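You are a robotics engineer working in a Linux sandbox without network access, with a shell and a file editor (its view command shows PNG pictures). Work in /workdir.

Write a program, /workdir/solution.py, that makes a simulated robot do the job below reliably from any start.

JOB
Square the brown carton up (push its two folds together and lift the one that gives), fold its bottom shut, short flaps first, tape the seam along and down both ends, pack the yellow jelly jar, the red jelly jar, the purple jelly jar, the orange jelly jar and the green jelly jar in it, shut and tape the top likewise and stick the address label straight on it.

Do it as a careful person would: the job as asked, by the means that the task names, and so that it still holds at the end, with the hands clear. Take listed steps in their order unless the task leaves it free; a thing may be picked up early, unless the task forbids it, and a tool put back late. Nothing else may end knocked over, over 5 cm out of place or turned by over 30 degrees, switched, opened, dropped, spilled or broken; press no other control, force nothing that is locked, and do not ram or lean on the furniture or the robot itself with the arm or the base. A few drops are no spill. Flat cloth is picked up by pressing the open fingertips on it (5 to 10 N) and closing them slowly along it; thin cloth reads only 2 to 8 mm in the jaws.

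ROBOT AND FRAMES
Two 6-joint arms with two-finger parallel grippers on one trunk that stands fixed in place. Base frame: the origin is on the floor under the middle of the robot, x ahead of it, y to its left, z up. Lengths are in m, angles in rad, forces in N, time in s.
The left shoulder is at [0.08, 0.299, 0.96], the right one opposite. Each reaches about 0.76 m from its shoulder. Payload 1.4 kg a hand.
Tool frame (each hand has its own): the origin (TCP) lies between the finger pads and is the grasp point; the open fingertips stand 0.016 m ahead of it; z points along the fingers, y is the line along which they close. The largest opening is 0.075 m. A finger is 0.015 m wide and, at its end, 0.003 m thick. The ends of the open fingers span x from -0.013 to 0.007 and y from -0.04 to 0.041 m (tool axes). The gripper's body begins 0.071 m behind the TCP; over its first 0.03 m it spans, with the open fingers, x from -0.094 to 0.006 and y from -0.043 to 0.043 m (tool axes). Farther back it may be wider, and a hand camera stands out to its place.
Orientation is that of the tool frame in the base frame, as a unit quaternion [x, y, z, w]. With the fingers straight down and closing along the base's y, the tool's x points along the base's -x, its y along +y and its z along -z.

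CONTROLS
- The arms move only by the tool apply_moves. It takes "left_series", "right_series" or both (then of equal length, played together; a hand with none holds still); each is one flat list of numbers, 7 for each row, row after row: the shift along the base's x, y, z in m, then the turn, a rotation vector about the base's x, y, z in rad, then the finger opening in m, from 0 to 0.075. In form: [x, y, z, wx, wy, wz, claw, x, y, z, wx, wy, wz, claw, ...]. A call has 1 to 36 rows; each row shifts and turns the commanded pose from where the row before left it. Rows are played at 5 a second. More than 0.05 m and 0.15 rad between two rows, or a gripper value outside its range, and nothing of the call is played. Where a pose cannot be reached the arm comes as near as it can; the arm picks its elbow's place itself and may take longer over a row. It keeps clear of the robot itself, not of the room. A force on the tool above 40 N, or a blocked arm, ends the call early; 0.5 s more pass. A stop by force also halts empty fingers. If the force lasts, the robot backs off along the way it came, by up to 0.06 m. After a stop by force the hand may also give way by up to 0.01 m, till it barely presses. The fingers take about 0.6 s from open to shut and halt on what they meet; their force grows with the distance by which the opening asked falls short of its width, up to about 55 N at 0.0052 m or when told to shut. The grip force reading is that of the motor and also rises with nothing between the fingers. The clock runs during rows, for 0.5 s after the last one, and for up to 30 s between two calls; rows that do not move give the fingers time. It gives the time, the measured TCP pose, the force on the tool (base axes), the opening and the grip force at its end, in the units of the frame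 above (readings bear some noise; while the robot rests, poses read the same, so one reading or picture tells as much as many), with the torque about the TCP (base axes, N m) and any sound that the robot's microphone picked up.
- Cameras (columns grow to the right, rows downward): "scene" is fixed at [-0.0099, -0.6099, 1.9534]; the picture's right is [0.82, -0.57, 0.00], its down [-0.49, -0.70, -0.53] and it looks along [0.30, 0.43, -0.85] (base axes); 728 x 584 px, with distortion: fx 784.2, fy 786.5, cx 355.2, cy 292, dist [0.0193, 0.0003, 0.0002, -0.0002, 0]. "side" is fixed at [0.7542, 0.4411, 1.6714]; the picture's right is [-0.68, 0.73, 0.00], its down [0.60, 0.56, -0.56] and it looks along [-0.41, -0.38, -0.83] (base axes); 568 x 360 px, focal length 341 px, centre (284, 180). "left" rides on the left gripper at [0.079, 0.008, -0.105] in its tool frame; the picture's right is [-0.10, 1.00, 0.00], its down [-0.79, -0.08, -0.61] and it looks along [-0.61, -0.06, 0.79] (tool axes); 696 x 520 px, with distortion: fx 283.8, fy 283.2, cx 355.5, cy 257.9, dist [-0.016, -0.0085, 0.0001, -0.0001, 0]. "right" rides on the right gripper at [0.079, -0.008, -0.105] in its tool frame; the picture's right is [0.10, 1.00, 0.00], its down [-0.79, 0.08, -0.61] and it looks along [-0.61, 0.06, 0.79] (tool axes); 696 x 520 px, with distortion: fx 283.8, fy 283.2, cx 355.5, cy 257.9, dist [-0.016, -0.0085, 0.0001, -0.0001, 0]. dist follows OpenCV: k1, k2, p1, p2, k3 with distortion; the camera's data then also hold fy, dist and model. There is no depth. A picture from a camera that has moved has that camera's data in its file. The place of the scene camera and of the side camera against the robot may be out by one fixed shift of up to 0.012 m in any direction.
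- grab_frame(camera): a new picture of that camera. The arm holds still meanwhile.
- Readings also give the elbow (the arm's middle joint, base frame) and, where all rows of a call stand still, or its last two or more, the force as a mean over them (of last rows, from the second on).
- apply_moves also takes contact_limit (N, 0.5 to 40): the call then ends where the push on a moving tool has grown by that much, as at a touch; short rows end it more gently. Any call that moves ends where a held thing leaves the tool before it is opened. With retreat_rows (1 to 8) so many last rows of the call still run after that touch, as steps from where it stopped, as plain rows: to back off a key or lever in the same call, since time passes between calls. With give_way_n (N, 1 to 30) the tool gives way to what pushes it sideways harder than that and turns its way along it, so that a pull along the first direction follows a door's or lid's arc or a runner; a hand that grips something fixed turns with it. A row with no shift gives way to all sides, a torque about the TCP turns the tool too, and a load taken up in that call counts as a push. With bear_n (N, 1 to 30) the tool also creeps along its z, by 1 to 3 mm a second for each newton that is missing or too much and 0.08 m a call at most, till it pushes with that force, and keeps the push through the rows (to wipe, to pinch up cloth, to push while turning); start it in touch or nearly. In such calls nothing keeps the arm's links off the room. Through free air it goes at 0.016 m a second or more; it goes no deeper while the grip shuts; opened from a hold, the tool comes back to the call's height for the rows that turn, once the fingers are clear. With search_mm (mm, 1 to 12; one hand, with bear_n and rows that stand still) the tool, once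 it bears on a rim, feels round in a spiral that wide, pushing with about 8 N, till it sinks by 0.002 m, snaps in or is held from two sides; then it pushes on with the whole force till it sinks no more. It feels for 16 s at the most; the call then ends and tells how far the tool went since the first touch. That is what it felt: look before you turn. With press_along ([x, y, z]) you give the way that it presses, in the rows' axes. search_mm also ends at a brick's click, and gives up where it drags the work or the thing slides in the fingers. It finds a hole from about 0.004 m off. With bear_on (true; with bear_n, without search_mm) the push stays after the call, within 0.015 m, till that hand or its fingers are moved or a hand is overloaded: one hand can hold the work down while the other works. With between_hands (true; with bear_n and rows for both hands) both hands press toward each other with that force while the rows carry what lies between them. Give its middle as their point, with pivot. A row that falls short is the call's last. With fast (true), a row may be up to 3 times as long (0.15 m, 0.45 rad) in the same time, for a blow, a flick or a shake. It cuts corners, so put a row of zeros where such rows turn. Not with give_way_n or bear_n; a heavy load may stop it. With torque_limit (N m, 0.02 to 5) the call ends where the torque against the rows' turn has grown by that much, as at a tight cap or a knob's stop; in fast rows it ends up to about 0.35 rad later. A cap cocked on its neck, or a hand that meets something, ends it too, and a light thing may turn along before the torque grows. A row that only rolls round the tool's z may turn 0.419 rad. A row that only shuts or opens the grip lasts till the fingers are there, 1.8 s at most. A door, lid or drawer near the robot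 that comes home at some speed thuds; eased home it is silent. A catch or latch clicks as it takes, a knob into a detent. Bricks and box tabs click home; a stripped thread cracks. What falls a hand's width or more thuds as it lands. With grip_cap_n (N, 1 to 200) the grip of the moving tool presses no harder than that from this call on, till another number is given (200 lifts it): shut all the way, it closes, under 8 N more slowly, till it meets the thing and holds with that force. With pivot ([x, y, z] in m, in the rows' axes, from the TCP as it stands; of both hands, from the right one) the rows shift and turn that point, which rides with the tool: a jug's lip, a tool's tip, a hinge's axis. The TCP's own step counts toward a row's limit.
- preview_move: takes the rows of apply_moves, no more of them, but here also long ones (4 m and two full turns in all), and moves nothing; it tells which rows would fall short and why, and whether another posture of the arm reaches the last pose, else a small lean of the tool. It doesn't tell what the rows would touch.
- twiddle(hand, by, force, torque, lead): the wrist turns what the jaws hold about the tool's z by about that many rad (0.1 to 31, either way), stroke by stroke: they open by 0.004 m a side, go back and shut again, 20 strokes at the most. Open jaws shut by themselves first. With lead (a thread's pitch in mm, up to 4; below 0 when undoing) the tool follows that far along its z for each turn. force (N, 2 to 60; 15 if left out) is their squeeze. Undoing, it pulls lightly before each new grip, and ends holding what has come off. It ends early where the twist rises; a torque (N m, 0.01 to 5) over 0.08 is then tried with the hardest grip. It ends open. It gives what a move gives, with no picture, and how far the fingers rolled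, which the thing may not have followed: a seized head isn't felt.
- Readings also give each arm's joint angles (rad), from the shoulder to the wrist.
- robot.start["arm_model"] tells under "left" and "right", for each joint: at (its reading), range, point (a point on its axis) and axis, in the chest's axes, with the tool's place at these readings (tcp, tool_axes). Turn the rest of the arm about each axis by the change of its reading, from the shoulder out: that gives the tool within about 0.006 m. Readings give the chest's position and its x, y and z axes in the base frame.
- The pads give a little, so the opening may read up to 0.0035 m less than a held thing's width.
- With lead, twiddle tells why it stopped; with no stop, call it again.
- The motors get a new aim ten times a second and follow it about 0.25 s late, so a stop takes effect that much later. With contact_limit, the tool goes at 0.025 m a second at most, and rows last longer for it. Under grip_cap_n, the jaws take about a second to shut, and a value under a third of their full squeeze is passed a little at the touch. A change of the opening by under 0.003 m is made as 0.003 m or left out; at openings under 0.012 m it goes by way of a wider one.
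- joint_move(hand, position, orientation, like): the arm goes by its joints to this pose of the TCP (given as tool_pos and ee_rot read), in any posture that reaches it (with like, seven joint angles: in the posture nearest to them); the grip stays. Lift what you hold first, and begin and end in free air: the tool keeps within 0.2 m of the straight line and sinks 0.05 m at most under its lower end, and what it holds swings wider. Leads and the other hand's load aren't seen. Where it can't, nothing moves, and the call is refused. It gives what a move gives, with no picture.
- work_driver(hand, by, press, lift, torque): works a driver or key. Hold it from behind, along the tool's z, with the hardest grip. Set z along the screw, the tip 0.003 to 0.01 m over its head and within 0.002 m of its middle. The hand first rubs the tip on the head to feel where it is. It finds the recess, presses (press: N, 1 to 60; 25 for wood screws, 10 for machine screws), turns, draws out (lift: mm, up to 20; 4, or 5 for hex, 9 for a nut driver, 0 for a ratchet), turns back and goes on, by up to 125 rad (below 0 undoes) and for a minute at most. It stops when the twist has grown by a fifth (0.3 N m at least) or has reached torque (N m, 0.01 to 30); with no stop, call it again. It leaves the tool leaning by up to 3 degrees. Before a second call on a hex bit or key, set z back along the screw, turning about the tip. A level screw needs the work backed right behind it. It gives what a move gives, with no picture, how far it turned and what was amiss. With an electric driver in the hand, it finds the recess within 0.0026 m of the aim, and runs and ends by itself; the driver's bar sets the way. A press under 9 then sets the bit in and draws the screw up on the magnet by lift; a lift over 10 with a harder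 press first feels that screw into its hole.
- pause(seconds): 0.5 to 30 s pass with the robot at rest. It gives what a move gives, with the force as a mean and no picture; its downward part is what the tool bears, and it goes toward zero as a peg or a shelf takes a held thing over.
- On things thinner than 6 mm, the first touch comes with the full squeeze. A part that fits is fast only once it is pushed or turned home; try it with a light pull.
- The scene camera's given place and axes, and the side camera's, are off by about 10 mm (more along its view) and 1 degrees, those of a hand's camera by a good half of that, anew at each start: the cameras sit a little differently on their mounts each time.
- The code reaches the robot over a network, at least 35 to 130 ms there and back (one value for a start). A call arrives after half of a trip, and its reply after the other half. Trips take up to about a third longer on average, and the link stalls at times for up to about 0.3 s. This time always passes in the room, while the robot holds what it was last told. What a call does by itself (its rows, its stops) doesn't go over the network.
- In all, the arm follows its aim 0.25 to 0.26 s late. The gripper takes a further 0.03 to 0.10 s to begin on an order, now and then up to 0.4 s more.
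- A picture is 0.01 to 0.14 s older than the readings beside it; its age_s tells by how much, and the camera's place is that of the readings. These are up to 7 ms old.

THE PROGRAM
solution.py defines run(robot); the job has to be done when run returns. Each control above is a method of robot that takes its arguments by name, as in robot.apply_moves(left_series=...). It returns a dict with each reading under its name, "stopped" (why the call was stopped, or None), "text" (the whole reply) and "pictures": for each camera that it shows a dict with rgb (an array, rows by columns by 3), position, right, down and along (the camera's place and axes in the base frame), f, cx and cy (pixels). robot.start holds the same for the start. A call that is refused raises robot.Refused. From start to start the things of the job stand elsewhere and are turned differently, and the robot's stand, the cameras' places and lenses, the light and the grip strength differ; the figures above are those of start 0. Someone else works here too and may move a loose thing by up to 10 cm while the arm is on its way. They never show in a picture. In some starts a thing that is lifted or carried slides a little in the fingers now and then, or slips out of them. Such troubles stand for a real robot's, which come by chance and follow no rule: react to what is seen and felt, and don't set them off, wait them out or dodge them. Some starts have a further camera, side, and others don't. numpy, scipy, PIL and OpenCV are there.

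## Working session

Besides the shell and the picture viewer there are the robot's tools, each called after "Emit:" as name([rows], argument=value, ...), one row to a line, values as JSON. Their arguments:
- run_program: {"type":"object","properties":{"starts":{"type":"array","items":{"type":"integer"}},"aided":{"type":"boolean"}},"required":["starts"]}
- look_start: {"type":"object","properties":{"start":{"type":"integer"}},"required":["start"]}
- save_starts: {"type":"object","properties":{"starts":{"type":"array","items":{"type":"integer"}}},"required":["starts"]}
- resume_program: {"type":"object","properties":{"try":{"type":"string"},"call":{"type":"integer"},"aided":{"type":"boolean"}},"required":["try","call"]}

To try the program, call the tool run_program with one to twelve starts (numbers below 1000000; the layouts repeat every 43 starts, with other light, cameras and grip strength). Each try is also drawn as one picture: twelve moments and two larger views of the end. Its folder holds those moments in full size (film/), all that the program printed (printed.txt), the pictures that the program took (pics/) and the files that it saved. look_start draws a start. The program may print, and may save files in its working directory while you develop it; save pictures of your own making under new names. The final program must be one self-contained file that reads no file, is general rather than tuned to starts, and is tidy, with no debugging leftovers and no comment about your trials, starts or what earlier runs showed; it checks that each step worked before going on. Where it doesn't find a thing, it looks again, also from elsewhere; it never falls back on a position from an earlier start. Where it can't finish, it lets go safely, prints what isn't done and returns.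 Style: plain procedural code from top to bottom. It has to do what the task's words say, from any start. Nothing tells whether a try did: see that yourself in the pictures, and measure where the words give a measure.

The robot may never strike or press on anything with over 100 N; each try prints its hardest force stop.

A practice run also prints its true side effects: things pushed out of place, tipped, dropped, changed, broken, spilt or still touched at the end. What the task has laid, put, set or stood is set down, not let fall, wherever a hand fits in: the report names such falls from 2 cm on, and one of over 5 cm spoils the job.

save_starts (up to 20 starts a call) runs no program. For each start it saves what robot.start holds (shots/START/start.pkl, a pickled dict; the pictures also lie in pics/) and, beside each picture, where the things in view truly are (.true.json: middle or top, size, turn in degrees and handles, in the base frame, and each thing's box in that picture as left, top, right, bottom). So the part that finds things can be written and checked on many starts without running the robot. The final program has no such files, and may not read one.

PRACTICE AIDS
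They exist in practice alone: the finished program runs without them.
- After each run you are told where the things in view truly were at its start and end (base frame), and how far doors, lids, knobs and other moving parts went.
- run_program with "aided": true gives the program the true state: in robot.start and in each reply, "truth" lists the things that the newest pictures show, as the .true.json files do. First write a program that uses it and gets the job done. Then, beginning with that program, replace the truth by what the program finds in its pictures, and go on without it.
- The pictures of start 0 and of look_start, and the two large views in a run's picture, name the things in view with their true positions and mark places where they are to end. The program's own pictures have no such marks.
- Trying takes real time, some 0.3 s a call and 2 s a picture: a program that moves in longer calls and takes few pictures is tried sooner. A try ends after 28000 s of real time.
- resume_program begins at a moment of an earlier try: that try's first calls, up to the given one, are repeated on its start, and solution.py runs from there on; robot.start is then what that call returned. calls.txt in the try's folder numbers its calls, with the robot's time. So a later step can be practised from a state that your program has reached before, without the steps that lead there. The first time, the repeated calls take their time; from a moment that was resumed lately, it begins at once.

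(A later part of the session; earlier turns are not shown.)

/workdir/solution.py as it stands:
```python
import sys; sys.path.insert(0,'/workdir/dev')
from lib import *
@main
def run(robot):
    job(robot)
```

```bash
cd /workdir; cat src/p_job.py dev/lib.py; cat logs.sh dev/sol.sh build.py
```

```text
# ---------------------------------------------------------------- after a trouble

def back_off(hand):
    """Takes the hand off the work; it lets go of all but a thing that it carries."""
    if S.grip[hand] and not (holds_gun(hand) or holds_jar(hand) or S.grip[hand].name == LABEL):
        unhold(hand)
    ease(hand)
    if not S.grip[hand] and holds(hand, -1, 1):
        move(hand, *[pose(hand, claw=opening(hand) + 0.015)] * 3)
    p, R = where(hand)
    inside = S.box and S.box.stance == STANDING and (abs(tip_in(S.box, hand)[:2]) < (HALF_LENGTH, HALF_WIDTH)).all()
    if inside or S.grip[hand]:
        shift(hand, max(0.08, S.box.middle[2] + 0.13 - p[2]) * EZ, speed=0.08)
    else:
        shift(hand, 0.06 * unit(EZ - 2 * R[:, 2]), speed=0.08)


def put_back(hand):
    if S.grip[hand].name == GUN:
        put_gun_back()
    elif S.grip[hand].name in JARS:
        stand_jar(hand, S.taken_from[S.grip[hand].name].p)


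def withdraw(hands):
    """Empties the hands and takes them out of the way, as far as that can be done."""
    for hand in hands:
        with suppress(Trouble):
            back_off(hand)
    for hand in sorted(hands, key=lambda h: bool(S.grip[h])):
        with suppress(Trouble):
            if S.grip[hand]:
                put_back(hand)
            rest(hand)


def persist(step, *arguments, hands=HANDS):
    """Does a step; after a trouble it takes the hands away, looks at the carton again and tries anew."""
    for attempt in range(3):
        try:
            if attempt and S.box:
                see_carton(0.015, 6, 8 * (S.box.skew > 10), 15 * (S.box.stance == STANDING))
            return step(*arguments)
        except (Trouble, ValueError) as trouble:
            print(f"{step.__name__.replace('_', ' ')}: {trouble}")
            withdraw(hands)
    raise Trouble("a step failed three times")


# ---------------------------------------------------------------- the job

def square_carton():
    if S.box.skew < 25:
        clear_the_way()
        open_up()
    if S.box.stance == LYING:
        stand_up()


def fold_shut():
    if not holds_flap(RIGHT):
        pinch_flap(RIGHT, FAR_FLAP, 0.025, FLAP - 0.017, pointing(180, 40))
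    if S.box.skew < 80:
        square_up()
    else:
        travel(LEFT, on_flap(LEFT_FLAP, S.box.flaps[LEFT_FLAP], 0.06, HALF_WIDTH - NEAR_CORNER, ACROSS_FLAT, off=0.03))
        see_carton(0.005, 2)
    bend_left_flap()
    change_holding_hand()
    fold_right_flap()
    straddle_short_flaps()
    fold_long_flaps()


def shut_and_tape():
    if not S.strips:
        fold_shut()
        persist(tape_right_half, hands=[RIGHT])
        S.strips = 1
        lift_off(LEFT)
        rest(LEFT)
    if S.strips == 1:
        tape_left_half()
        S.strips = 2
        lift_off(RIGHT)
        rest(RIGHT)
    if GUN not in S.things:
        put_gun_back()
    rest(RIGHT)
    see_carton(0.005, 2, 0, (0, 0, 8, 8))
    if min(S.box.flaps[2:]) < 78:
        S.strips = 0
        raise Trouble("the tape does not hold the flaps")


def turn_over():
    if S.box.under < 45:
        tip_over()
    if S.box.stance == LYING:
        stand_up()
        let_go_of_flap(RIGHT)
    S.strips = 0
    expect(flaps=[0] * 4, skew=90)
    rest(RIGHT)


def stick_label():
    if not S.grip[LEFT]:
        turn_for_label()
        take_label()
    lay_label()


STEPS = [("finding the things", survey), ("squaring the carton up", square_carton), ("shutting and taping the bottom", shut_and_tape),
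         ("turning the carton over", turn_over), *[(f"packing the {name} jar", pack_jar, name) for name in JARS],
         ("shutting and taping the top", shut_and_tape), ("sticking the label on", stick_label)]


def run(robot):
    begin(robot)
    for done, (title, *step) in enumerate(STEPS):
        note("STEP", done, title)
        try:
            persist(*step)
        except Trouble:
            print("Not done: " + ", ".join(title for title, *_ in STEPS[done:]))
            return
    print("The carton is packed, taped and labelled.")
# dev harness: production parts + logging, resume, cached calibration
import inspect,glob,os,json,pickle,sys,hashlib,time
for _f in sorted(glob.glob('/workdir/src/*.py')): exec(compile(open(_f).read(),_f,'exec'))
from PIL import Image
np.set_printoptions(precision=3,suppress=True,linewidth=200)
L,R_=LEFT,RIGHT
class D: n=0; hist={}; tag=''; quiet=False
def log(*a):
    with open('log.txt','a') as f: print(*a,file=f)
def truth(name): return [t for t in S.reply.get('truth',[]) if t['name']==name]
def t2m(p): return S.t2m[0]@vec(*p)+S.t2m[1]
def tsum():
    o={''.join(w[0] for w in t['name'].split()[2:4]):t['now'] for t in S.reply.get('truth',[]) if 'now' in t}
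    return ' '.join(f'{k}{v:.0f}' for k,v in sorted(o.items()) if k not in('bw','lw') and (abs(v)>2 or k=='rw'))
def cerr(b):
    "model minus truth: middle (mm, carton axes), yaw, skew, true tilt"
    t=truth('brown carton')
    if not t or not hasattr(S,'t2m') or 'centre' not in t[0]: return None
    c=t2m(t[0]['centre']); k=min((6,9),key=lambda k:np.linalg.norm(b.boxes[k][0]-c))
    w={x['name'].split()[2]:x['now'] for x in S.reply['truth'] if x['name'].endswith(' wall')}
    sk=w.get('right',w.get('left',180-w.get('back',180-b.skew))); sk=sk if k==6 and (b.skew-90)*(sk-90)>-50 or b.skew<60 else 180-sk if b.under>45 else sk
    dy=(b.yaw-t[0]['yaw']-np.degrees(rotvec(S.t2m[0])[2])+90)%180-90; A=rot_z(-rad(dy))@b.axes
    mid=c+(1 if k==6 else -1)*A@vec(HALF_WIDTH*np.cos(rad(sk)),HALF_WIDTH*np.sin(rad(sk))+CARD/2,0)+A[:,2]*WALL/2
    return np.r_[(b.middle-mid)@b.axes*1000,dy,b.skew-sk,t[0]['tilt']]
def terr(b):
    e=cerr(b)
    return '' if e is None else f"err{e[:3].round().astype(int)} y{e[3]:.1f} s{e[4]:.0f} t{e[5]:.0f}".replace('[ ','[')
def herr(name,p,R):
    "model minus truth (mm, thing axes)"
    if not hasattr(S,'t2m'): return ''
    f=lambda x:str((x*1000).round().astype(int)).replace('[ ','[')
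    if name==GUN:
        t=truth('red tape gun')
        if not t or 'handles' not in t[0]: return ''
        a,b=(vec(-.1383,.0499,0)-(t2m(t[0]['centre'])-p)@R),(vec(-.232,.033,0)-(t2m(t[0]['handles'][0])-p)@R)
        return 'h'+f(b)+'r'+f(b+(a-b)*2.5)
    t=truth('address label' if name==LABEL else 'jelly jar'); c=p+R@vec(0,0,0.0325*(name!=LABEL))
    return f(min(((c-t2m(x['centre']))@R for x in t if 'centre' in x),key=np.linalg.norm,default=0*EZ))
def snap():
    D.hist[D.n]=pickle.dumps({k:v for k,v in vars(S).items() if k not in('robot','reply','views')})
    with open('hist.pkl','ab') as f: pickle.dump((D.n,D.hist[D.n]),f)
_call,_play,_look,_anchor=call,play,look,anchor
def call(name,**a):
    if name=='grab_frame' and S.swaying: call('pause',seconds=0.5)
    snap(); r=_call(name,**a); D.n+=1
    if name=='grab_frame':
        p=r['pictures'][a['camera']]; os.makedirs('my',exist_ok=True); Image.fromarray(p['rgb']).save(f"my/{D.n:03d}_{a['camera']}.png")
    return r
def show(hs,tag=''):
    r=S.reply; out=f"#{D.n} [{r['time_s']:.0f}] {tag} "
    for h in hs:
        p,R=where(h); c,Rc=S.aim[h][:2]
        out+=f"{h[0].upper()}{p} e{((p-c)*1000).round().astype(int)} r{np.degrees(np.linalg.norm(rotvec(R@Rc.T))):.0f} F{np.round(force(h)).astype(int)} o{opening(h)*1000:.0f} g{r[h+'_gripper_force']:.0f} "
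    if r['stopped']: out+=' STOP '+str(r['stopped'])[:80]
    for k in r:
        if 'reach' in k or 'leant' in k or 'sound' in k or 'hear' in k: out+=f' {k[:60] if 'leant' in k else k[:24]}:{str(r[k])[:90]}'
    log(' '.join(out.split()).replace('[ ','['))
def caller(): return [f.function for f in inspect.stack(0)[2:] if f.function not in('move','move_both','push_with','shift','steer','<listcomp>')][0][:12]
def play(rows):
    try: _play(rows)
    finally:
        pickle.dump((D.n,S.command,{k:v for k,v in S.reply.items() if k!='pictures'},caller()),open('replies.pkl','ab'))
        if not D.quiet or S.reply['stopped'] or any('reach' in k or 'leant' in k for k in S.reply): show(rows,caller())
def note(*a): log(f'{D.n}:',' '.join(' '.join(str(x.round(1) if isinstance(x,np.ndarray) and abs(x).max()>1 else x) for x in a).split()).replace('np.float64',''))
def look(hand,picture=None):
    v=_look(hand,picture)
    v['file']=os.path.abspath(f'my/{D.n:03d}_{hand}')
    if picture is None: pickle.dump({k:x for k,x in v.items() if k not in('rgb','smooth','free')},open(f"my/{D.n:03d}_{hand}.pkl",'wb'))
    return v
grab=look
def revive(V):
    S.held=getattr(S,'held',{h:balls() for h in HANDS})
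    for i,v in enumerate(V):
        v['smooth']=cv2.GaussianBlur(v['rgb'].astype(np.float32),(0,0),0.7); v.setdefault('claw',0.075)
        if 'other arm' in v: v['arms']=v['other arm']
        if 'arms' not in v:
            o=V[i^1] if len(V)==20 else None; v['arms']=arm_balls(o['hand'],o['joints']+S.errors[o['hand']][:6],0.075) if o else balls()
        v['free']=free_pixels(v)
    return V
def lean(V): return [{k:x for k,x in v.items() if k not in('smooth','free')} for v in V]
_follow=follow_carton
def follow_carton(views,box,*spread):
    t0=time.time(); b,sc=_follow(views,box,*spread)
    pickle.dump(([v['file'] for v in views],box,spread,b,S.reply.get('truth',[]),getattr(S,'t2m',None)),open(f'my/{D.n:03d}_track.pkl','wb'))
    note(f'see {sc:.2f} ({b.middle[0]:.3f},{b.middle[1]:.3f}) t{(b.table-S.table)*1000:.0f} y{b.yaw:.0f} s{b.skew:.0f}',b.flaps.round().astype(int),'|',terr(b),tsum())
    return b,sc
_calibrate=calibrate
def calibrate():
    f=S.cache
    if os.path.exists(f) and type(S.robot).__name__=='Fake':
        e,S.doubt,S.points,V=pickle.load(open(f,'rb')); S.errors.update(e); S.aim={h:(*where(h),WIDE,NO_PUSH) for h in HANDS}; return revive(V)
    V=_calibrate(); pickle.dump((S.errors,S.doubt,S.points,lean(V)),open('survey.pkl','wb')); return V
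def init(robot,src=None,n=None):
    begin(robot); D.n=0; D.hist={}; D.quiet=True
    if src:
        src=glob.glob(f'/workdir/runs/{src}*')[0]; f=open(src+'/hist.pkl','rb')
        try:
            while 1: k,v=pickle.load(f); D.hist[k]=v
        except EOFError: pass
        with open('hist.pkl','wb') as g:
            for k in D.hist:
                if k<n: pickle.dump((k,D.hist[k]),g)
        vars(S).update(pickle.loads(D.hist[n])); S.trim={h:v.copy() for h,v in S.trim.items()}; D.n=n; S.grip=getattr(S,'grip',{h:None for h in HANDS}); return
    fresh(robot); survey()
def fresh(robot):
    key=hashlib.md5(repr([robot.start['left_tool_pos'],robot.start['right_tool_pos'],robot.start['pictures']['left']['f']]).encode()).hexdigest()[:8]
    S.cache=f'/workdir/cache/{key}.pkl'; log(os.getcwd(),key)
_survey=survey
def survey():
    T0=S.robot.start.get('truth',[]); n0=note; sc=[]; globals()['note']=lambda *a:sc.append(a[1])
    try: _survey()
    finally: globals()['note']=n0; note('survey',*sc,np.degrees(S.errors[LEFT][:6]).round().astype(int),np.degrees(S.errors[RIGHT][:6]).round().astype(int))
    P=np.array([t['centre'] for t in T0 if t['name'] in('jelly jar','address label') and 'centre' in t])
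    if len(P)>2:
        M=np.array([t.p+EZ*0.032*(n!=LABEL) for n,t in S.things.items() if n!=GUN]); Q=M[cdist(P,M).argmin(1)]
        a,b=P-P.mean(0),Q-Q.mean(0); A=rot_z(np.arctan2(np.cross(a,b)[:,2].sum(),(a*b)[:,:2].sum())); S.t2m=(A,Q.mean(0)-A@P.mean(0)); note('t2m resid',(np.linalg.norm(P@A.T+S.t2m[1]-Q,axis=1)*1000).round())
STEPS[0]=(STEPS[0][0],survey)
def print(*a,**k):
    import builtins,traceback
    if not k and sys._getframe(1).f_code.co_filename.startswith('/workdir/src'):
        e=sys.exc_info(); log(f'{D.n}: TROUBLE' if e[1] else f'{D.n}:',*a,' < '.join(f'{f.name}:{f.lineno}' for f in traceback.extract_tb(e[2])[::-1]) if e[1] else '')
    builtins.print(*a,**k)
def job(robot,first=0,last=99):
    if first==0: begin(robot); D.n=0; D.hist={}; D.quiet=True; fresh(robot)
    for k,(title,*step) in list(enumerate(STEPS))[first:last]: note('STEP',k,title,round(S.reply['time_s']),round(time.time()-T00)); persist(*step)
    note('ALL DONE')
T00=time.time()
def tip(p,R,off=(0,0,0.016)): return np.array(p)-R@np.array(off)
T=0.7345
def main(f):
    def run(robot):
        try: f(robot)
        except BaseException:
            import traceback; e=sys.exc_info(); log('FAIL',repr(e[1])[:300],' < '.join(f'{f.name}:{f.lineno}' for f in traceback.extract_tb(e[2])[::-1]))
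        finally: snap(); log('end',D.n,round(S.reply['time_s']))
    return run
def why(hand,ws,boxes=(),others=balls()):
    "per waypoint: reserve(joint) and least gaps in mm (ball index)"
    o=[]
    for w in ws:
        q,st=motor_angles(hand,*w[:2]); m=np.minimum(q-JOINT_LOW,JOINT_HIGH-q); g=pose_balls(hand,w); s=f'r{reserve(hand,*w[:2]):.2f}j{m.argmin() if m.min()<8*st else "S"}'
        for n,a in (('T',([slab(S.table)],balls())),('R',(ROBOT_BOXES,balls())),('B',(boxes,balls())),('O',([],others))):
            d=gaps(g,*a)
            if d.min()<0.02: k=(d/np.minimum(0.4*g[:,3],0.01)).argmin(); s+=f' {n}{d[k]*1000:.0f}#{k}'
        o.append(s)
    return ' | '.join(o)
#!/bin/bash
# logs of all tries of the newest run (or run $1)
P=${1:-$(ls runs | sort -V | tail -1 | cut -d_ -f1)}
for R in $(ls -d /workdir/runs/${P}_* | sort -V); do echo "== $(basename $R)"; grep -v '^/' $R/log.txt | grep -E "${G:-.}" | cut -c1-${W:-200} | tail -${N:-40}; done
#!/bin/bash
# sol.sh 'body lines' : writes a dev solution.py
{ echo "import sys; sys.path.insert(0,'/workdir/dev')"; echo "from lib import *"; echo "@main"; echo "def run(robot):"; echo "$1" | sed 's/^/    /'; } > /workdir/solution.py
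import glob,re,ast
s=''.join(open(f).read() for f in sorted(glob.glob('/workdir/src/*.py')))
s=''.join(l for l in s.splitlines(True) if not l.lstrip().startswith('note('))
ast.parse(s); assert not re.search(r'\b(note|truth|tsum|herr|terr)\(',s)
open('/workdir/solution.py','w').write(s); print(len(s.splitlines()),'lines; longest',max(map(len,s.splitlines())))
t=ast.parse(s); names=[n.id for n in ast.walk(t) if isinstance(n,ast.Name) and isinstance(n.ctx,ast.Load)]
defs=[n.name for n in t.body if isinstance(n,ast.FunctionDef)]+[x.id for n in t.body if isinstance(n,ast.Assign) for tg in n.targets for x in ast.walk(tg) if isinstance(x,ast.Name)]
print('unused',[d for d in defs if d not in names],'twice',{d for d in defs if defs.count(d)>1})
```

```bash
cd /workdir; cat src/c_room.py src/d_carton.py src/g_plan.py src/h_look.py
```

```text
# ---------------------------------------------------------------- keeping clear
# The arms are balls (x, y, z, radius); everything else is boxes (middle, axes, half sizes).

def balls(*rows):
    return np.array(rows, float).reshape(-1, 4)


UPPER_BALLS = balls(*[(0, 0, z, 0.045) for z in (0.09, 0.15, 0.21, 0.264)])
FORE_BALLS = balls(*[(x, 0, 0.06, 0.036) for x in (0.03, 0.08, 0.13, 0.18)])
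WRIST_BALLS = balls((0, 0.015, 0, 0.04), (0, -0.015, 0, 0.04), (0.03, 0, 0.06, 0.03), (WRIST, 0, 0.07, 0.04))
PALM_BALLS = balls(*[(x, y, -0.058, 0.02) for x in (-0.01, -0.044, -0.078) for y in (-0.028, 0.028)],
                   *[(-0.044, 0, z, 0.036) for z in (-0.09, -0.125, -0.16, -0.185)],
                   (0.015, 0, -0.112, 0.012), (0.045, 0, -0.112, 0.012), (0.085, 0.01, -0.112, 0.024), (0.085, -0.01, -0.112, 0.024))
FINGER_BALLS = balls((0, 0.002, 0.011, 0.006), *[(x, 0.006, -0.004, 0.008) for x in (0.001, -0.014, -0.029)],
                     *[(x, 0.01, -0.022, 0.012) for x in (-0.003, -0.027, -0.05)],
                     *[(x, 0.015, -0.039, 0.016) for x in (-0.007, -0.04, -0.074)])
ROBOT_BOXES = [(vec(0, 0, 0.76), np.eye(3), vec(0.15, 0.41, 0.1)), (vec(-0.02, 0, 1.1), np.eye(3), vec(0.1, 0.12, 0.3))]


def placed(group, p, R):
    return np.column_stack([group[:, :3] @ R.T + p, group[:, 3]])


def arm_balls(hand, q, claw):
    finger = FINGER_BALLS + (0, claw / 2, 0, 0)
    tool = np.vstack([PALM_BALLS, finger, finger * (1, -1, 1, 1), S.held[hand]])
    return np.vstack([placed(g, *frame) for g, frame in zip((UPPER_BALLS, FORE_BALLS, WRIST_BALLS, tool), links(hand, q))])


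def pose_balls(hand, waypoint):
    return arm_balls(hand, inverse(hand, *waypoint[:2])[0], waypoint[2])


def gaps(group, boxes, others=balls()):
    """For each ball, its distance from the nearest box or other ball."""
    gap = np.full(group.shape[:-1], 1.0)
    for middle, axes, half in boxes:
        out = abs((group[..., :3] - middle) @ axes) - half
        gap = np.minimum(gap, np.linalg.norm(np.maximum(out, 0), axis=-1) + np.minimum(out.max(-1), 0))
    if len(others):
        apart = cdist(group[..., :3].reshape(-1, 3), others[:, :3]) - others[:, 3]
        gap = np.minimum(gap, apart.min(1).reshape(gap.shape))
    return gap - group[..., 3]


def slab(top, beyond=-1.0):
    return vec(beyond + 1, 0, top - 0.5), np.eye(3), vec(1, 2, 0.5)


def other_arm(hand):
    return pose_balls(OTHER[hand], S.aim[OTHER[hand]])


def route(hand, goal):
    """Joint angles of a short way to the goal on which every part of the arm keeps or gains room."""
    claw = max(goal[2], S.aim[hand][2])
    ends = np.array([inverse(hand, *w[:2])[0] for w in (S.aim[hand], goal)])
    groups = [([slab(S.table + CLUTTER, 0.26), slab(S.table + 0.3, BACK)], balls()), (ROBOT_BOXES, balls()),
              (carton_boxes(), balls()), ([], other_arm(hand))]
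    at_ends = np.array([arm_balls(hand, q, claw) for q in ends])
    room_at_ends = [gaps(at_ends, *g) for g in groups]

    def cost(vias):
        corners = np.vstack([ends[0], vias, ends[1]])
        steps = abs(np.diff(corners, axis=0)).max(1)
        way = np.vstack([np.linspace(a, b, 2 + int(d / 0.09))[1:] for a, b, d in zip(corners, corners[1:], steps)])
        swept = np.array([arm_balls(hand, q, claw) for q in way])
        away = np.linalg.norm(swept[:, None, :, :3] - at_ends[:, :, :3], axis=3)
        outward = np.einsum("nbi,in->nb", swept[:, 12:, :2] - ARM_BASE[hand][:2], [np.cos(way[:, 0]), np.sin(way[:, 0])])
        lack = max(0, (0.06 + swept[:, 12:, 3] - outward).max())
        for group, room in zip(groups, room_at_ends):
            need = np.minimum(0.03, (room - 0.006 + 0.15 * away).min(1))
            lack += max(0, (need - gaps(swept, *group)).max())
        return lack, steps.sum()

    low, high = JOINT_LOW + 0.15 + S.errors[hand][:6], JOINT_HIGH - 0.15 + S.errors[hand][:6]
    best = np.linspace(*ends, 4)[1:3]
    lack, length = cost(best)
    chance = np.random.default_rng(0)
    for attempt in range(600):
        if lack < 0.001 and (attempt == 0 or attempt > 40):
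            break
        change = chance.normal(0, chance.choice([0.04, 0.12, 0.35]), (2, 6)) * chance.integers(0, 2, (2, 6))
        trial = np.clip(best + (change[0] if attempt % 3 == 0 else change), low, high)
        result = cost(trial)
        if 100 * result[0] + result[1] < 100 * lack + length:
            best, (lack, length) = trial, result
    if lack > 0.012:
        raise Trouble(f"no free way for the {hand} arm")
    return np.vstack([ends[0], best, ends[1]])


def travel(hand, goal, speed=0.25):
    """Takes the hand through free air to a pose."""
    if hand in S.adrift:
        anchor(hand)
    corners = route(hand, reachable(hand, goal))
    way = np.vstack([np.linspace(a, b, 2 + int(abs(b - a).max() / 0.12))[1:] for a, b in zip(corners, corners[1:])])
    S.trim[hand] = np.zeros(6)
    move(hand, *[(*forward(hand, q), goal[2], NO_PUSH) for q in way], speed=speed)


# ---------------------------------------------------------------- the carton's shape
# Its frame: u along the seam, w across it, z out of the opening that is worked on, origin in that opening's middle.
# Flaps, in this order: at -u, +u (the short ones), -w, +w (the long ones); they stand at 0 and lie shut at 90 degrees.

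HALF_LENGTH, HALF_WIDTH, WALL, FLAP, CARD = 0.11, 0.075, 0.101, 0.076, 0.0035
CLUTTER, BACK = 0.075, 0.7
LYING, STANDING = 90, 0


def carton(x, y, table, yaw, skew, flaps, stance, under):
    """The carton at rest on the table, with its walls and flaps as boxes."""
    across = vec(np.cos(rad(skew)), np.sin(rad(skew)), 0)
    aslant = vec(across[1], -across[0], 0)
    parts = []
    for k, (to, along, half, out) in enumerate([(-HALF_LENGTH * EX, across, HALF_WIDTH, -aslant), (HALF_LENGTH * EX, across, HALF_WIDTH, aslant),
                                                (-HALF_WIDTH * across, EX, HALF_LENGTH, -EY), (HALF_WIDTH * across, EX, HALF_LENGTH, EY)]):
        sunk = CARD * (k < 2)
        parts.append((to + out * CARD / 2 - EZ * WALL / 2, (along, EZ, out), (half, WALL / 2 - sunk)))
        for up, a, hinge in ((EZ, rad(flaps[k]), 0), (-EZ, rad(under), WALL)):
            lies, face = up * np.cos(a) - out * np.sin(a), out * np.cos(a) + up * np.sin(a)
            parts.append((to - EZ * hinge - up * sunk + face * CARD / 2 + lies * FLAP / 2, (along, lies, face), (half - 0.003, FLAP / 2)))
    axes = rot_z(rad(yaw)) @ rot_x(rad(stance))
    height = CARD + (HALF_WIDTH * across[1] if stance == LYING else WALL + (FLAP - CARD) * (under < 45))
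    middle = vec(x, y, table + height)
    boxes = [(middle + axes @ m, axes @ np.array(A).T, vec(*half, CARD / 2)) for m, A, half in parts]
    return SimpleNamespace(middle=middle, axes=axes, table=table, yaw=yaw, skew=skew, flaps=np.array(flaps, float),
                           stance=stance, under=under, boxes=boxes)


def carton_boxes():
    return S.box.boxes if S.box else []


# ---------------------------------------------------------------- choosing poses

def frame(middle, axes):
    return SimpleNamespace(middle=middle, axes=axes)


def on(base, tip, R, claw=0.0, push=(0, 0, 0)):
    """A waypoint in a frame such as the carton's: the fingertips' place, the hand's axes, its opening and its push."""
    R = base.axes @ R
    return base.middle + base.axes @ tip - R @ TIP, R, claw, np.r_[base.axes @ push, 0, 0, 0]


def tip_in(base, hand):
    p, R = where(hand)
    return (p + R @ TIP - base.middle) @ base.axes


def backed(waypoint, by):
    p, R, claw, _ = waypoint
    return p - by * R[:, 2], R, claw, NO_PUSH


def thing_boxes(*but):
    return [box for name, known in S.things.items() if name not in but for box in known.boxes]


def edge_balls(*cartons):
    edges = np.vstack([box_edges(box.boxes)[0] for box in cartons])
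    return np.c_[edges, np.zeros(len(edges))]


def room_for(group):
    """The least gap between these balls and the things on the table."""
    near = [box for box in thing_boxes() if cdist([box[0]], group[:, :3]).min() < np.linalg.norm(box[2]) + 0.05]
    return gaps(group, near).min()


def spare(hand, waypoints, boxes=(), others=balls(), back=0.0):
    """How well the arm fits at these poses, and on the way in from that far back: 1 is amply, below 0 not at all."""
    least = min(min(reserve(hand, *w[:2]) for w in waypoints) / 0.12, 1)
    if least < 0:
        return least - 10
    group = np.array([pose_balls(hand, w) for w in [*waypoints, backed(waypoints[0], back)]])
    room = gaps(group, [*boxes, *ROBOT_BOXES, slab(S.table - 0.005), slab(S.table + 0.3, BACK + 0.03)], others)
    return min(least, (room / np.minimum(0.4 * group[..., 3], 0.01)).min())


def choose(options, worth, enough=0.8):
    """The first option that is good enough, or else the best one, with its worth."""
    best = (None, -np.inf)
    for option in options:
        value = worth(option)
        if value > best[1]:
            best = (option, value)
        if value >= enough:
            break
    return best


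# ---------------------------------------------------------------- looking

CAMERAS, USUAL_TABLE = (LEFT, RIGHT, SCENE), 0.735


def rest_pose(hand):
    """Out of the way, with the camera on the working place."""
    return vec(0.28, 0.28 * SIDE[hand], S.table + 0.27), pointing(-45 * SIDE[hand], 22)


def rest(*hands):
    for hand in hands:
        travel(hand, pose(hand, *rest_pose(hand), 0.0 if S.grip[hand] else WIDE))


def look_around():
    """Pictures from many sides, taken with the hands that hold nothing."""
    views = []
    for hand in (h for h in HANDS if not busy(h)):
        for entry in SURVEY[1:7]:
            if spare(hand, [survey_pose(hand, *entry)], carton_boxes(), other_arm(hand)) >= 1:
                with suppress(Trouble):
                    travel(hand, survey_pose(hand, *entry))
                    views.append(look(hand))
        rest(hand)
    return views + [look(SCENE)]


def survey():
    S.table = USUAL_TABLE
    views = calibrate()
    for _ in range(2):
        S.box = S.box or find_flat_carton(views, S.table, 0.01)
        S.table = S.box.table if S.box else S.table
        for name in (GUN, LABEL, *JARS):
            found = S.things.get(name) or find_thing(views, name)
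            if found:
                S.things[name] = found
        missing = [name for name in (GUN, LABEL, *JARS) if name not in S.things] + ["carton"] * (not S.box)
        if not missing:
            break
        views += [v for v in look_around() if v["hand"] in HANDS]
    else:
        raise Trouble("not found: " + ", ".join(missing))
    rest(*HANDS)
    place_scene_camera(look(SCENE))


def see_carton(place=0.008, yaw=3, skew=0, flaps=0, cameras=CAMERAS):
    """Brings what is known of the carton up to date; tells how far it is from where it was thought to be."""
    expect(table=S.table)
    box, score = follow_carton([look(c) for c in cameras], S.box, place, yaw, skew, flaps)
    if score < 0.42:
        box, score = follow_carton([look(c) for c in CAMERAS], S.box, 0.05, 15, 2 * skew, 2 * np.asarray(flaps))
    if score < 0.42:
        raise Trouble("the carton is not to be seen")
    old, S.box = S.box, box
    return np.linalg.norm(box.middle - old.middle) + 0.1 * abs(rad(box.yaw - old.yaw))


def expect(**changes):
    """Notes what a step should have done to the carton."""
    box = S.box
    S.box = carton(**{**dict(x=box.middle[0], y=box.middle[1], table=box.table, yaw=box.yaw, skew=box.skew, flaps=box.flaps,
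                             stance=box.stance, under=box.under), **changes})
```

```bash
cd /workdir; cat src/i_open.py src/j_close.py
```

```text
# ---------------------------------------------------------------- squaring the carton up
# The lying carton's level frame: origin on the table at the near end of the right wall's lower crease, x into the carton, y to the left.

TABLE_EDGE = 0.335
LIP, PIN, PUSHER, FOLD_ARC, OVERBEND, SPRUNG_BACK = -FLAP, 0.09, -0.0635, 0.145, 110, 43
WORKING_PLACES = [(0.42, 0.025, -118), (0.412, 0.015, -117), (0.405, 0.005, -115), (0.4, -0.005, -113)]


def ground(box):
    axes = rot_z(rad(box.yaw + 90))
    return frame(vec(*box.boxes[6][0][:2], box.table) - axes @ vec(WALL / 2, HALF_LENGTH, 0), axes)


def lying(floor, skew):
    middle = floor.middle + floor.axes[:, 1] * (HALF_LENGTH - HALF_WIDTH * np.cos(rad(skew)))
    return carton(*middle[:2], floor.middle[2], yaw_of(floor.axes) - 90, skew, [0] * 4, LYING, 0)


FLAT_SHAPE, OPENING_SHAPE = (edge_balls(*[lying(frame(0 * EZ, np.eye(3)), skew) for skew in skews]) for skews in ([2], [2, 90, OVERBEND]))


def pin_pose(floor, tilt, inside, z, push=(0, 0, 0)):
    return on(floor, (LIP + inside, PIN, z), pointing(0, tilt, -90), 0.0, push)


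def fold_pose(floor, R, angle, push=(0, 0, 0), off=0.0):
    a = rad(angle)
    return on(floor, (PUSHER, -0.011 - off - FOLD_ARC * np.cos(a), max(0.007, FOLD_ARC * np.sin(a) - 0.003)), R, 0.0, push)


def opening_hands(floor):
    """The left hand's tilt and the right hand's axes for opening the carton there, and how well all of it fits."""
    boxes, free = thing_boxes(), room_for(placed(OPENING_SHAPE, floor.middle, floor.axes)) / 0.01
    if free < -0.8:
        return None, None, free - 5
    tilt, left = choose((36, 44), lambda t: spare(LEFT, [pin_pose(floor, t, 0, 0.004)], boxes))
    if left < -0.8:
        return None, None, left - 5
    pinning = pose_balls(LEFT, pin_pose(floor, tilt, 0, 0.004))
    R, right = choose([pointing(h, t, -90) for h, t in ((95, 40), (105, 36), (115, 36), (80, 36), (100, 28))], lambda R: min(
        spare(RIGHT, [fold_pose(floor, R, 0, off=0.02), fold_pose(floor, R, 0), fold_pose(floor, R, 60)], boxes, pinning),
        spare(RIGHT, [fold_pose(floor, R, OVERBEND)], boxes, pinning - (0, 0, 0, 0.012))))
    return tilt, R, min(free, left, right, flap_grip(lying(floor, SPRUNG_BACK))[1] if right > -0.8 else right)


def way_to_room():
    """The flat carton's level frames on the way to the nearest place where there is room to open it; none if it lies there."""
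    def moved(by):
        Q = rot_z(by[2] * rad(500))
        return frame(middle + by * (1, 1, 0) + Q @ (start.middle - middle), Q @ start.axes)

    def way(by):
        ways = [[moved(by * (s + early * s * (1 - s))) for s in (0.2, 0.4, 0.6, 0.8, 1)] for early in (0 * EZ, *CORNERS[1:-1])]
        return choose(ways, lambda floors: room_for(np.vstack([placed(FLAT_SHAPE, f.middle, f.axes) for f in floors])), enough)

    def worth(by):
        floor = moved(by)
        on_table = min((floor.middle + floor.axes @ (LIP, y, 0))[0] + slack - TABLE_EDGE for y, slack in ((PIN, 0), (-0.15, 0.04)))
        value = on_table / 0.01 + 0.8 + (not by.any())
        value = min(value, opening_hands(floor)[2] + 0.3 * (not by.any())) if value > -0.8 else value - 5
        tried.append((value, by))
        return value - 20 * (value > -0.8 and way(by)[1] < enough)

    start, middle, enough, tried = ground(S.box), S.box.middle * (1, 1, 0), min(0.003, room_for(edge_balls(S.box)) - 0.002), []
    options = [0.02 * vec(x, y, a) for x in range(-6, 7) for y in range(-6, 10) for a in range(-4, 5)]
    by, value = choose(sorted(options, key=np.linalg.norm), worth)
    if value < 0.5:
        finer = [near + 0.007 * d for _, near in sorted(tried, key=lambda t: -t[0])[:12] for d in (*CORNERS, *np.eye(3), *-np.eye(3))]
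        by, value = choose([by, *finer], worth)
    note("slide", by * (1, 1, 500), round(value, 2))
    return [start, *way(by)[0]] if by.any() and value > -0.8 else []


def slide_carton(floors):
    """Slides the flat carton under a fingertip of each hand, unless it has been moved meanwhile."""
    def hands(floor, up, push=0):
        return {h: on(floor, (-0.02, y, 0.011 + up), pointing(-25 * SIDE[h], 18, -60 * SIDE[h]), 0.0, -push * EZ)
                for h, y in ((LEFT, 0.16), (RIGHT, -0.08))}

    for hand, waypoint in hands(floors[0], 0.035).items():
        travel(hand, waypoint)
    if see_carton(0.006, 2) < 0.02:
        together(hands(floors[0], -0.002), *[hands(floor, 0, 4) for floor in (*floors, floors[-1])], speed=0.06)
        settle(*HANDS, within=0.003)
        ease(*HANDS)
        together(hands(floors[-1], 0.05), speed=0.1)
        S.box = lying(floors[-1], 2)
        see_carton(0.012, 4)


def pin_lip(floor, tilt):
    """Sets the left fingertips on the strip of the lower layer that stands out from under the upper one; tells if they are on it."""
    move(LEFT, pin_pose(floor, tilt, 0.02, 0.022), pin_pose(floor, tilt, 0.02, 0.012, (0, 0, -4)), speed=0.04)
    top = tip_in(floor, LEFT)[2]
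    move(LEFT, pin_pose(floor, tilt, 0.02, top + 0.01), pin_pose(floor, tilt, -0.008, top + 0.01), pin_pose(floor, tilt, -0.008, top - 0.004), speed=0.06)
    settle(LEFT, within=0.001)
    move(LEFT, pin_pose(floor, tilt, 0.003, top - 0.004), pin_pose(floor, tilt, 0.009, top - 0.01), speed=0.015)
    push_with(LEFT, floor.axes @ (1, 0, -6))
    note("lip", top * 1000, tip_in(floor, LEFT) * 1000)
    return 0.005 < top - tip_in(floor, LEFT)[2] < 0.0092


def open_carton():
    """Holds the lower layer down and pushes the right fold up and over, so that the creases keep the carton open."""
    floor = ground(S.box)
    tilt, R, fit = opening_hands(floor)
    if fit < -0.8:
        raise Trouble("there is no room to open the carton")
    travel(LEFT, pin_pose(floor, tilt, -0.01, 0.045))
    travel(RIGHT, backed(fold_pose(floor, R, 0, off=0.015), 0.05))
    moved = see_carton(0.004, 1)
    S.table, floor = S.box.table, ground(S.box)
    if moved < 0.015 and pin_lip(floor, tilt):
        push_with(LEFT, floor.axes @ (3, 0, -20))
        see_carton(0.004, 1)
        floor = ground(S.box)
        move(RIGHT, fold_pose(floor, R, 0, off=0.005), speed=0.08)
        settle(RIGHT)
        move(RIGHT, fold_pose(floor, R, 0, off=-0.011), speed=0.02)
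        move_both({RIGHT: [fold_pose(floor, R, 0, (0, 8, -1))], LEFT: [pose(LEFT, push=floor.axes @ (3, -4, -20))]})
        move(RIGHT, *[fold_pose(floor, R, a, (0, 8, 0)) for a in (6, 12, 20, 30, 40)], speed=0.04)
        note("fold", tip_in(floor, RIGHT) * 1000, force(RIGHT), tsum())
        move(RIGHT, *[fold_pose(floor, R, a, (0, f, 0)) for a, f in ((50, 7), (65, 5), (80, 5), (95, 5), (OVERBEND, 5))], speed=0.08)
        note("fold", tip_in(floor, RIGHT) * 1000, force(RIGHT), tsum())
        move(RIGHT, *[fold_pose(floor, R, a, (0, f, 0)) for a, f in ((100, 2), (85, 0), (70, 0), (50, 0))], fold_pose(floor, R, 45, off=0.05), speed=0.1)
    ease(LEFT)
    move(LEFT, pin_pose(floor, tilt, -0.02, 0.025), pin_pose(floor, tilt, -0.04, 0.06), speed=0.06)
    rest(LEFT)
    views = [look(camera) for camera in CAMERAS]
    S.box, _ = max((follow_carton(views, lying(floor, skew), 0.01, 3, spread, 2) for skew, spread in ((SPRUNG_BACK, 8), (2, 0))), key=lambda fit: fit[1])


def open_up():
    for _ in range(4):
        for _ in range(3):
            floors = way_to_room()
            if not floors:
                break
            slide_carton(floors)
        open_carton()
        if S.box.skew > 25:
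            return
    raise Trouble("the carton does not open")


def flap_pose(base, skew, u, tilt, droop=0, claw=0.05):
    """The right hand on the long flap at +w, its jaws turned out of the flap's plane by droop."""
    place = vec(HALF_WIDTH * np.cos(rad(skew)) + u, HALF_WIDTH * np.sin(rad(skew)) + CARD / 2, FLAP - 0.017)
    return base.middle + base.axes @ place, base.axes @ rot_x(-rad(droop)) @ pointing(180, tilt), claw, NO_PUSH


def flap_grip(box):
    """The grip on the lying carton's upper flap as (place along it, tilt, droop), and how well it fits."""
    return choose([(0.025, tilt, droop) for droop in (12, 20, 30) for tilt in (40, 30, 50)],
                  lambda grip: spare(RIGHT, [flap_pose(box, box.skew, *grip)], thing_boxes(), back=0.05))


def body(box):
    return box.middle - box.axes[:, 2] * WALL / 2


def aloft(box, over, yaw, pitch, gap):
    """The carton's frame, tipped by pitch from standing, with its body over a place and its lowest corner by gap above the table."""
    corners = (np.vstack([m + (CORNERS * half) @ A.T for m, A, half in box.boxes]) - box.middle) @ box.axes
    axes = rot_z(rad(yaw)) @ rot_x(rad(pitch))
    return frame(vec(*(over + axes[:, 2] * WALL / 2)[:2], S.table + gap - (corners @ axes[2]).min()), axes)


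def check_flap(hand):
    if not holds_flap(hand):
        raise Trouble(f"the {hand} hand has no hold of its flap")


def working_place():
    """Where both hands can work on the standing carton: x, y and yaw."""
    return choose(WORKING_PLACES, lambda at: room_for(edge_balls(carton(*at[:2], S.table, at[2], 90, [0] * 4, STANDING, 90))), 0.02)[0]


def stand_up():
    """Takes the lying carton by its upper flap, swings it under the hand and sets it down on its far end; the hand keeps hold."""
    (*place, yaw), (grip, _) = working_place(), flap_grip(S.box)
    note("place", *place, yaw)
    travel(RIGHT, backed(flap_pose(S.box, S.box.skew, *grip), 0.05))
    see_carton(0.004, 1, 2, 2, (RIGHT, SCENE))
    box, (u, tilt, droop) = S.box, grip
    move(RIGHT, flap_pose(box, box.skew, *grip), speed=0.08)
    shift(RIGHT, 0.008 * EZ, speed=0.02, claw=0.0)
    shift(RIGHT, 0.012 * EZ, speed=0.03)
    check_flap(RIGHT)
    goal = vec(*place, 0) + rot_z(rad(yaw)) @ (HALF_WIDTH * vec(-np.cos(rad(box.skew)), 1 - np.sin(rad(box.skew)), 0))
    steps = [aloft(box, body(box) + share * (goal - body(box)), box.yaw + share * (yaw - box.yaw), pitch * (90 - droop), gap)
             for share, pitch, gap in ((0, 1, 0.003), (0.1, 0.85, 0.03), (0.4, 0.55, 0.035), (0.8, 0.2, 0.035), (1, 0, 0.03), (1, 0, 0.012), (1, 0, -0.001))]
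    path = [flap_pose(step, box.skew, u, tilt, claw=0.0) for step in steps]
    move(RIGHT, *path[:-1], speed=0.1)
    settle(RIGHT)
    move(RIGHT, path[-1], speed=0.03)
    check_flap(RIGHT)
    expect(x=goal[0], y=goal[1], yaw=yaw, stance=STANDING)
    see_carton(0.008, 3, 4, 4)


# ---------------------------------------------------------------- folding the flaps shut

LEFT_FLAP, RIGHT_FLAP, NEAR_FLAP, FAR_FLAP = range(4)
CREASE_MOMENT, FLAP_REST = (0.31, 0.31, 0.46, 0.46), 50
ACROSS_FLAT, ACROSS_WIDE = pointing(90, 33, 90), pointing(90, 25)
NEAR_CORNER, STRADDLE, ROOF_FORCE, WEDGED = 0.036, -0.028, 16, 87.5


def at(u, w, z, R, claw=0.0, push=(0, 0, 0)):
    return on(S.box, (u, w, z), R, claw, push)


def on_flap(flap, angle, r, along, R, claw=0.0, press=0.0, off=0.0):
    """Fingertips on the outside of a flap that stands at this angle, r from its crease; of open jaws, the outer one."""
    out, a, R = (-EX, EX, -EY, EY)[flap], rad(angle), R(angle) if callable(R) else R
    crease = out * HALF_LENGTH - CARD * EZ + along * EY if flap < NEAR_FLAP else out * HALF_WIDTH + along * EX
    face, lies = out * np.cos(a) + EZ * np.sin(a), EZ * np.cos(a) - out * np.sin(a)
    inward = -R[:, 1] * np.sign(R[:, 1] @ out) * claw / 2
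    return at(*crease + r * lies + (0.005 + off) * face + inward, R, claw, -press * face)


def endwise(angle):
    """The right hand's axes on its flap: flatter than the flap's normal, so that the soft wrist gives way toward the flap's edge."""
    return pointing(188, np.interp(angle, (15, 100), (82, 55)))


def set_flap(flap, angle):
    expect(flaps=np.where(np.arange(4) == flap, angle, S.box.flaps))


def braced(hand, path):
    """The hand's path, and one on which the other hand stays and takes up its level push."""
    p, R, claw, push = S.aim[OTHER[hand]]
    against = [np.r_[w[3][:2], 0, np.cross(w[0] - p, w[3][:3]) * EZ * holds_flap(OTHER[hand])] for w in path]
    return {hand: path, OTHER[hand]: [(p, R, claw, push * (0, 0, 1, 1, 1, 0) - a) for a in against]}


def fold(hand, flap, *touch, end=90, hold=0):
    """The fingertips follow a flap round its crease; they may then press it down to hold the carton."""
    start = S.box.flaps[flap]
    moment, ramp = (CREASE_MOMENT[flap], 15) if start < 10 else (0.85 * CREASE_MOMENT[flap], 35)
    move(hand, on_flap(flap, start, *touch, off=0.012), on_flap(flap, start, *touch, off=-0.002), speed=0.06)
    both = braced(hand, [on_flap(flap, a, *touch, press=moment / touch[0] * min(1, (a - start) / ramp)) for a in np.linspace(start, end, 9)[1:]])
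    for k in (0, 2, 4, 6):
        move_both({h: way[k:k + 2] for h, way in both.items()}, speed=0.04)
        if np.linalg.norm(where(hand)[0] - S.aim[hand][0]) > 0.035:
            raise Trouble("a flap did not fold")
    if hold:
        push_with(hand, -hold * EZ)
        settle(hand, within=0.004, most=4)
    note("fold", flap, tip_in(S.box, hand) * 1000, tsum())
    set_flap(flap, end)


def unfold(hand, flap, *touch):
    """Lets the flap spring up, and stops clear of it."""
    S.trim[hand] = np.zeros(6)
    move(hand, on_flap(flap, FLAP_REST, *touch, off=0.015), speed=0.06)
    set_flap(flap, FLAP_REST)


def square_up():
    """While the right hand holds the far wall, the left one pushes the left flap round till the corners are square."""
    def pusher(skew, off, press):
        a = rad(skew)
        out = vec(-np.sin(a), np.cos(a), 0)
        return on(squared, vec(-HALF_LENGTH - NEAR_CORNER * np.cos(a), HALF_WIDTH - NEAR_CORNER * np.sin(a), 0.058) + off * out, ACROSS_FLAT, 0.0, -press * out)

    skew = S.box.skew
    squared = frame(S.box.middle + S.box.axes @ (HALF_WIDTH * vec(np.cos(rad(skew)), np.sin(rad(skew)) - 1, 0)), S.box.axes)
    travel(LEFT, pusher(skew, 0.04, 0))
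    move(LEFT, pusher(skew, 0.006, 0), pusher((skew + 85) / 2, 0.006, 2), pusher(85, 0.006, 2), speed=0.05)
    expect(x=squared.middle[0], y=squared.middle[1], skew=90)


def pinch_flap(hand, flap, u, r, R, outward=0):
    """Takes a long flap between the jaws, r from its crease, and holds it upright or bent outward by some degrees."""
    def grip(angle, claw):
        side, skew = (1 if flap == FAR_FLAP else -1), rad(S.box.skew)
        crease, bent = vec(u + side * HALF_WIDTH * np.cos(skew), side * (HALF_WIDTH * np.sin(skew) + CARD / 2), 0), rot_x(side * rad(angle))
        return at(*crease + bent @ (r * EZ + R @ TIP), bent @ R, claw)

    for _ in range(3):
        angle = S.box.flaps[flap] - outward
        travel(hand, backed(grip(angle, 0.04), 0.05))
        move(hand, grip(angle, 0.04), speed=0.08)
        settle(hand, within=0.003)
        close(hand)
        if holds_flap(hand):
            if S.box.flaps[flap] > 5:
                move(hand, grip(-outward, 0.0), speed=0.04)
                set_flap(flap, 0)
            return
        let_go_of_flap(hand)
        see_carton(0.01, 4, 3, 6)
    raise Trouble("a flap was missed")


def let_go_of_flap(hand):
    ease(hand)
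    move(hand, *[pose(hand, claw=0.02)] * 3)
    shift(hand, -0.055 * S.aim[hand][1][:, 2], speed=0.08)


def bend_left_flap():
    """The right hand holds the far flap meanwhile."""
    fold(LEFT, LEFT_FLAP, 0.06, HALF_WIDTH - NEAR_CORNER, ACROSS_FLAT, end=100)
    unfold(LEFT, LEFT_FLAP, 0.055, 0.02, ACROSS_FLAT)
    shift(LEFT, 0.05 * EZ)
    see_carton(0.008, 3, 2, (8, 3, 3, 3))


def change_holding_hand():
    pinch_flap(LEFT, NEAR_FLAP, -0.05, 0.066, pointing(90, 4, -90), 5)
    let_go_of_flap(RIGHT)
    see_carton(0.005, 2, 2, (5, 3, 3, 3))


def fold_right_flap():
    """The left hand holds the near flap meanwhile; the right one ends holding the flap down close to its crease."""
    touch = 0.062, NEAR_CORNER - HALF_WIDTH, endwise
    travel(RIGHT, on_flap(RIGHT_FLAP, S.box.flaps[RIGHT_FLAP], *touch, off=0.025))
    fold(RIGHT, RIGHT_FLAP, *touch, end=100)
    touch = 0.04, 0.005, pointing(188, 68)
    unfold(RIGHT, RIGHT_FLAP, *touch)
    fold(RIGHT, RIGHT_FLAP, *touch, end=100)
    expect(skew=WEDGED)


def straddle_short_flaps():
    """The left hand folds its flap and slides on till it has one short flap under each finger."""
    let_go_of_flap(LEFT)
    touch = 0.058, STRADDLE, rot_y(-rad(10)) @ ACROSS_WIDE, WIDE
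    travel(LEFT, on_flap(LEFT_FLAP, FLAP_REST, *touch, off=0.025))
    see_carton(0.005, 2, 1, (6, 4, 2, 2))
    fold(LEFT, LEFT_FLAP, *touch, end=92)
    move(LEFT, at(-0.004, STRADDLE, 0.003, touch[2], WIDE, (0, 0, -3.5)), speed=0.02)
    move(LEFT, at(-0.002, STRADDLE, -0.005, ACROSS_WIDE, WIDE, (0, 0, -5)), speed=0.02)
    settle(LEFT, within=0.002, most=2)
    ease(RIGHT)
    move(RIGHT, at(0.11, 0, 0.02, pointing(188, 68)), at(0.15, 0.02, 0.06, pointing(180, 68), 0.04), speed=0.07)
    expect(flaps=[95, 95, *S.box.flaps[2:]])
    see_carton(0.005, 2, 0, (2, 2, 2, 2))


def turn_far_flap(angle):
    """The right hand, which grips the far flap, bends it about its crease."""
    (p, R), crease, u = where(RIGHT), S.box.middle + HALF_WIDTH * S.box.axes[:, 1], S.box.axes[:, 0]
    for a in np.linspace(0, rad(angle - S.box.flaps[FAR_FLAP]), 3)[1:]:
        move(RIGHT, (crease + turn(u * a) @ (p - crease), turn(u * a) @ R, 0.0, np.r_[-2 * EZ, 0.35 * u]), speed=0.04)
        if not holds_flap(RIGHT) or np.linalg.norm(miss(RIGHT)[:3]) > 0.018:
            raise Trouble("the far flap is jammed")
    set_flap(FAR_FLAP, angle)


def fold_long_flaps():
    """The far flap is bent over the short ones first; the left hand ends holding both long flaps down near the left end."""
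    pinch_flap(RIGHT, FAR_FLAP, 0.088, 0.052, pointing(180, 70 if S.box.under < 45 else 57))
    turn_far_flap(42)
    ease(LEFT)
    move(LEFT, at(0, STRADDLE, 0.01, ACROSS_WIDE, WIDE), at(0, STRADDLE - 0.02, 0.05, ACROSS_WIDE, WIDE), at(0, STRADDLE - 0.04, 0.1, ACROSS_WIDE, WIDE), speed=0.06)
    touch = 0.06, 0.0, pointing(75, 35, 90)
    travel(LEFT, on_flap(NEAR_FLAP, S.box.flaps[NEAR_FLAP], *touch, off=0.025))
    fold(LEFT, NEAR_FLAP, *touch, hold=15)
    turn_far_flap(60)
    let_go_of_flap(RIGHT)
    expect(flaps=[90, 90, 90, 28])
    see_carton(0.005, 2, 0, (0, 0, 3, 6))
    touch = 0.058, 0.07, pointing(205, 50)
    travel(RIGHT, on_flap(FAR_FLAP, S.box.flaps[FAR_FLAP], *touch, off=0.025))
    fold(RIGHT, FAR_FLAP, *touch, hold=14)
    unfold(LEFT, NEAR_FLAP, 0.06, 0.0, pointing(75, 35, 90))
    touch = 0.056, -0.065, pointing(90, 8, -90), 0.036
    travel(LEFT, on_flap(NEAR_FLAP, FLAP_REST, *touch, off=0.025))
    see_carton(0.005, 2, 0, (0, 0, 6, 3))
    fold(LEFT, NEAR_FLAP, *touch, hold=ROOF_FORCE)
    ease(RIGHT)
    shift(RIGHT, S.box.axes @ (0.04, 0.02, 0.06), speed=0.06)
    see_carton(0.005, 2, 0, (0, 0, 3, 3))
```

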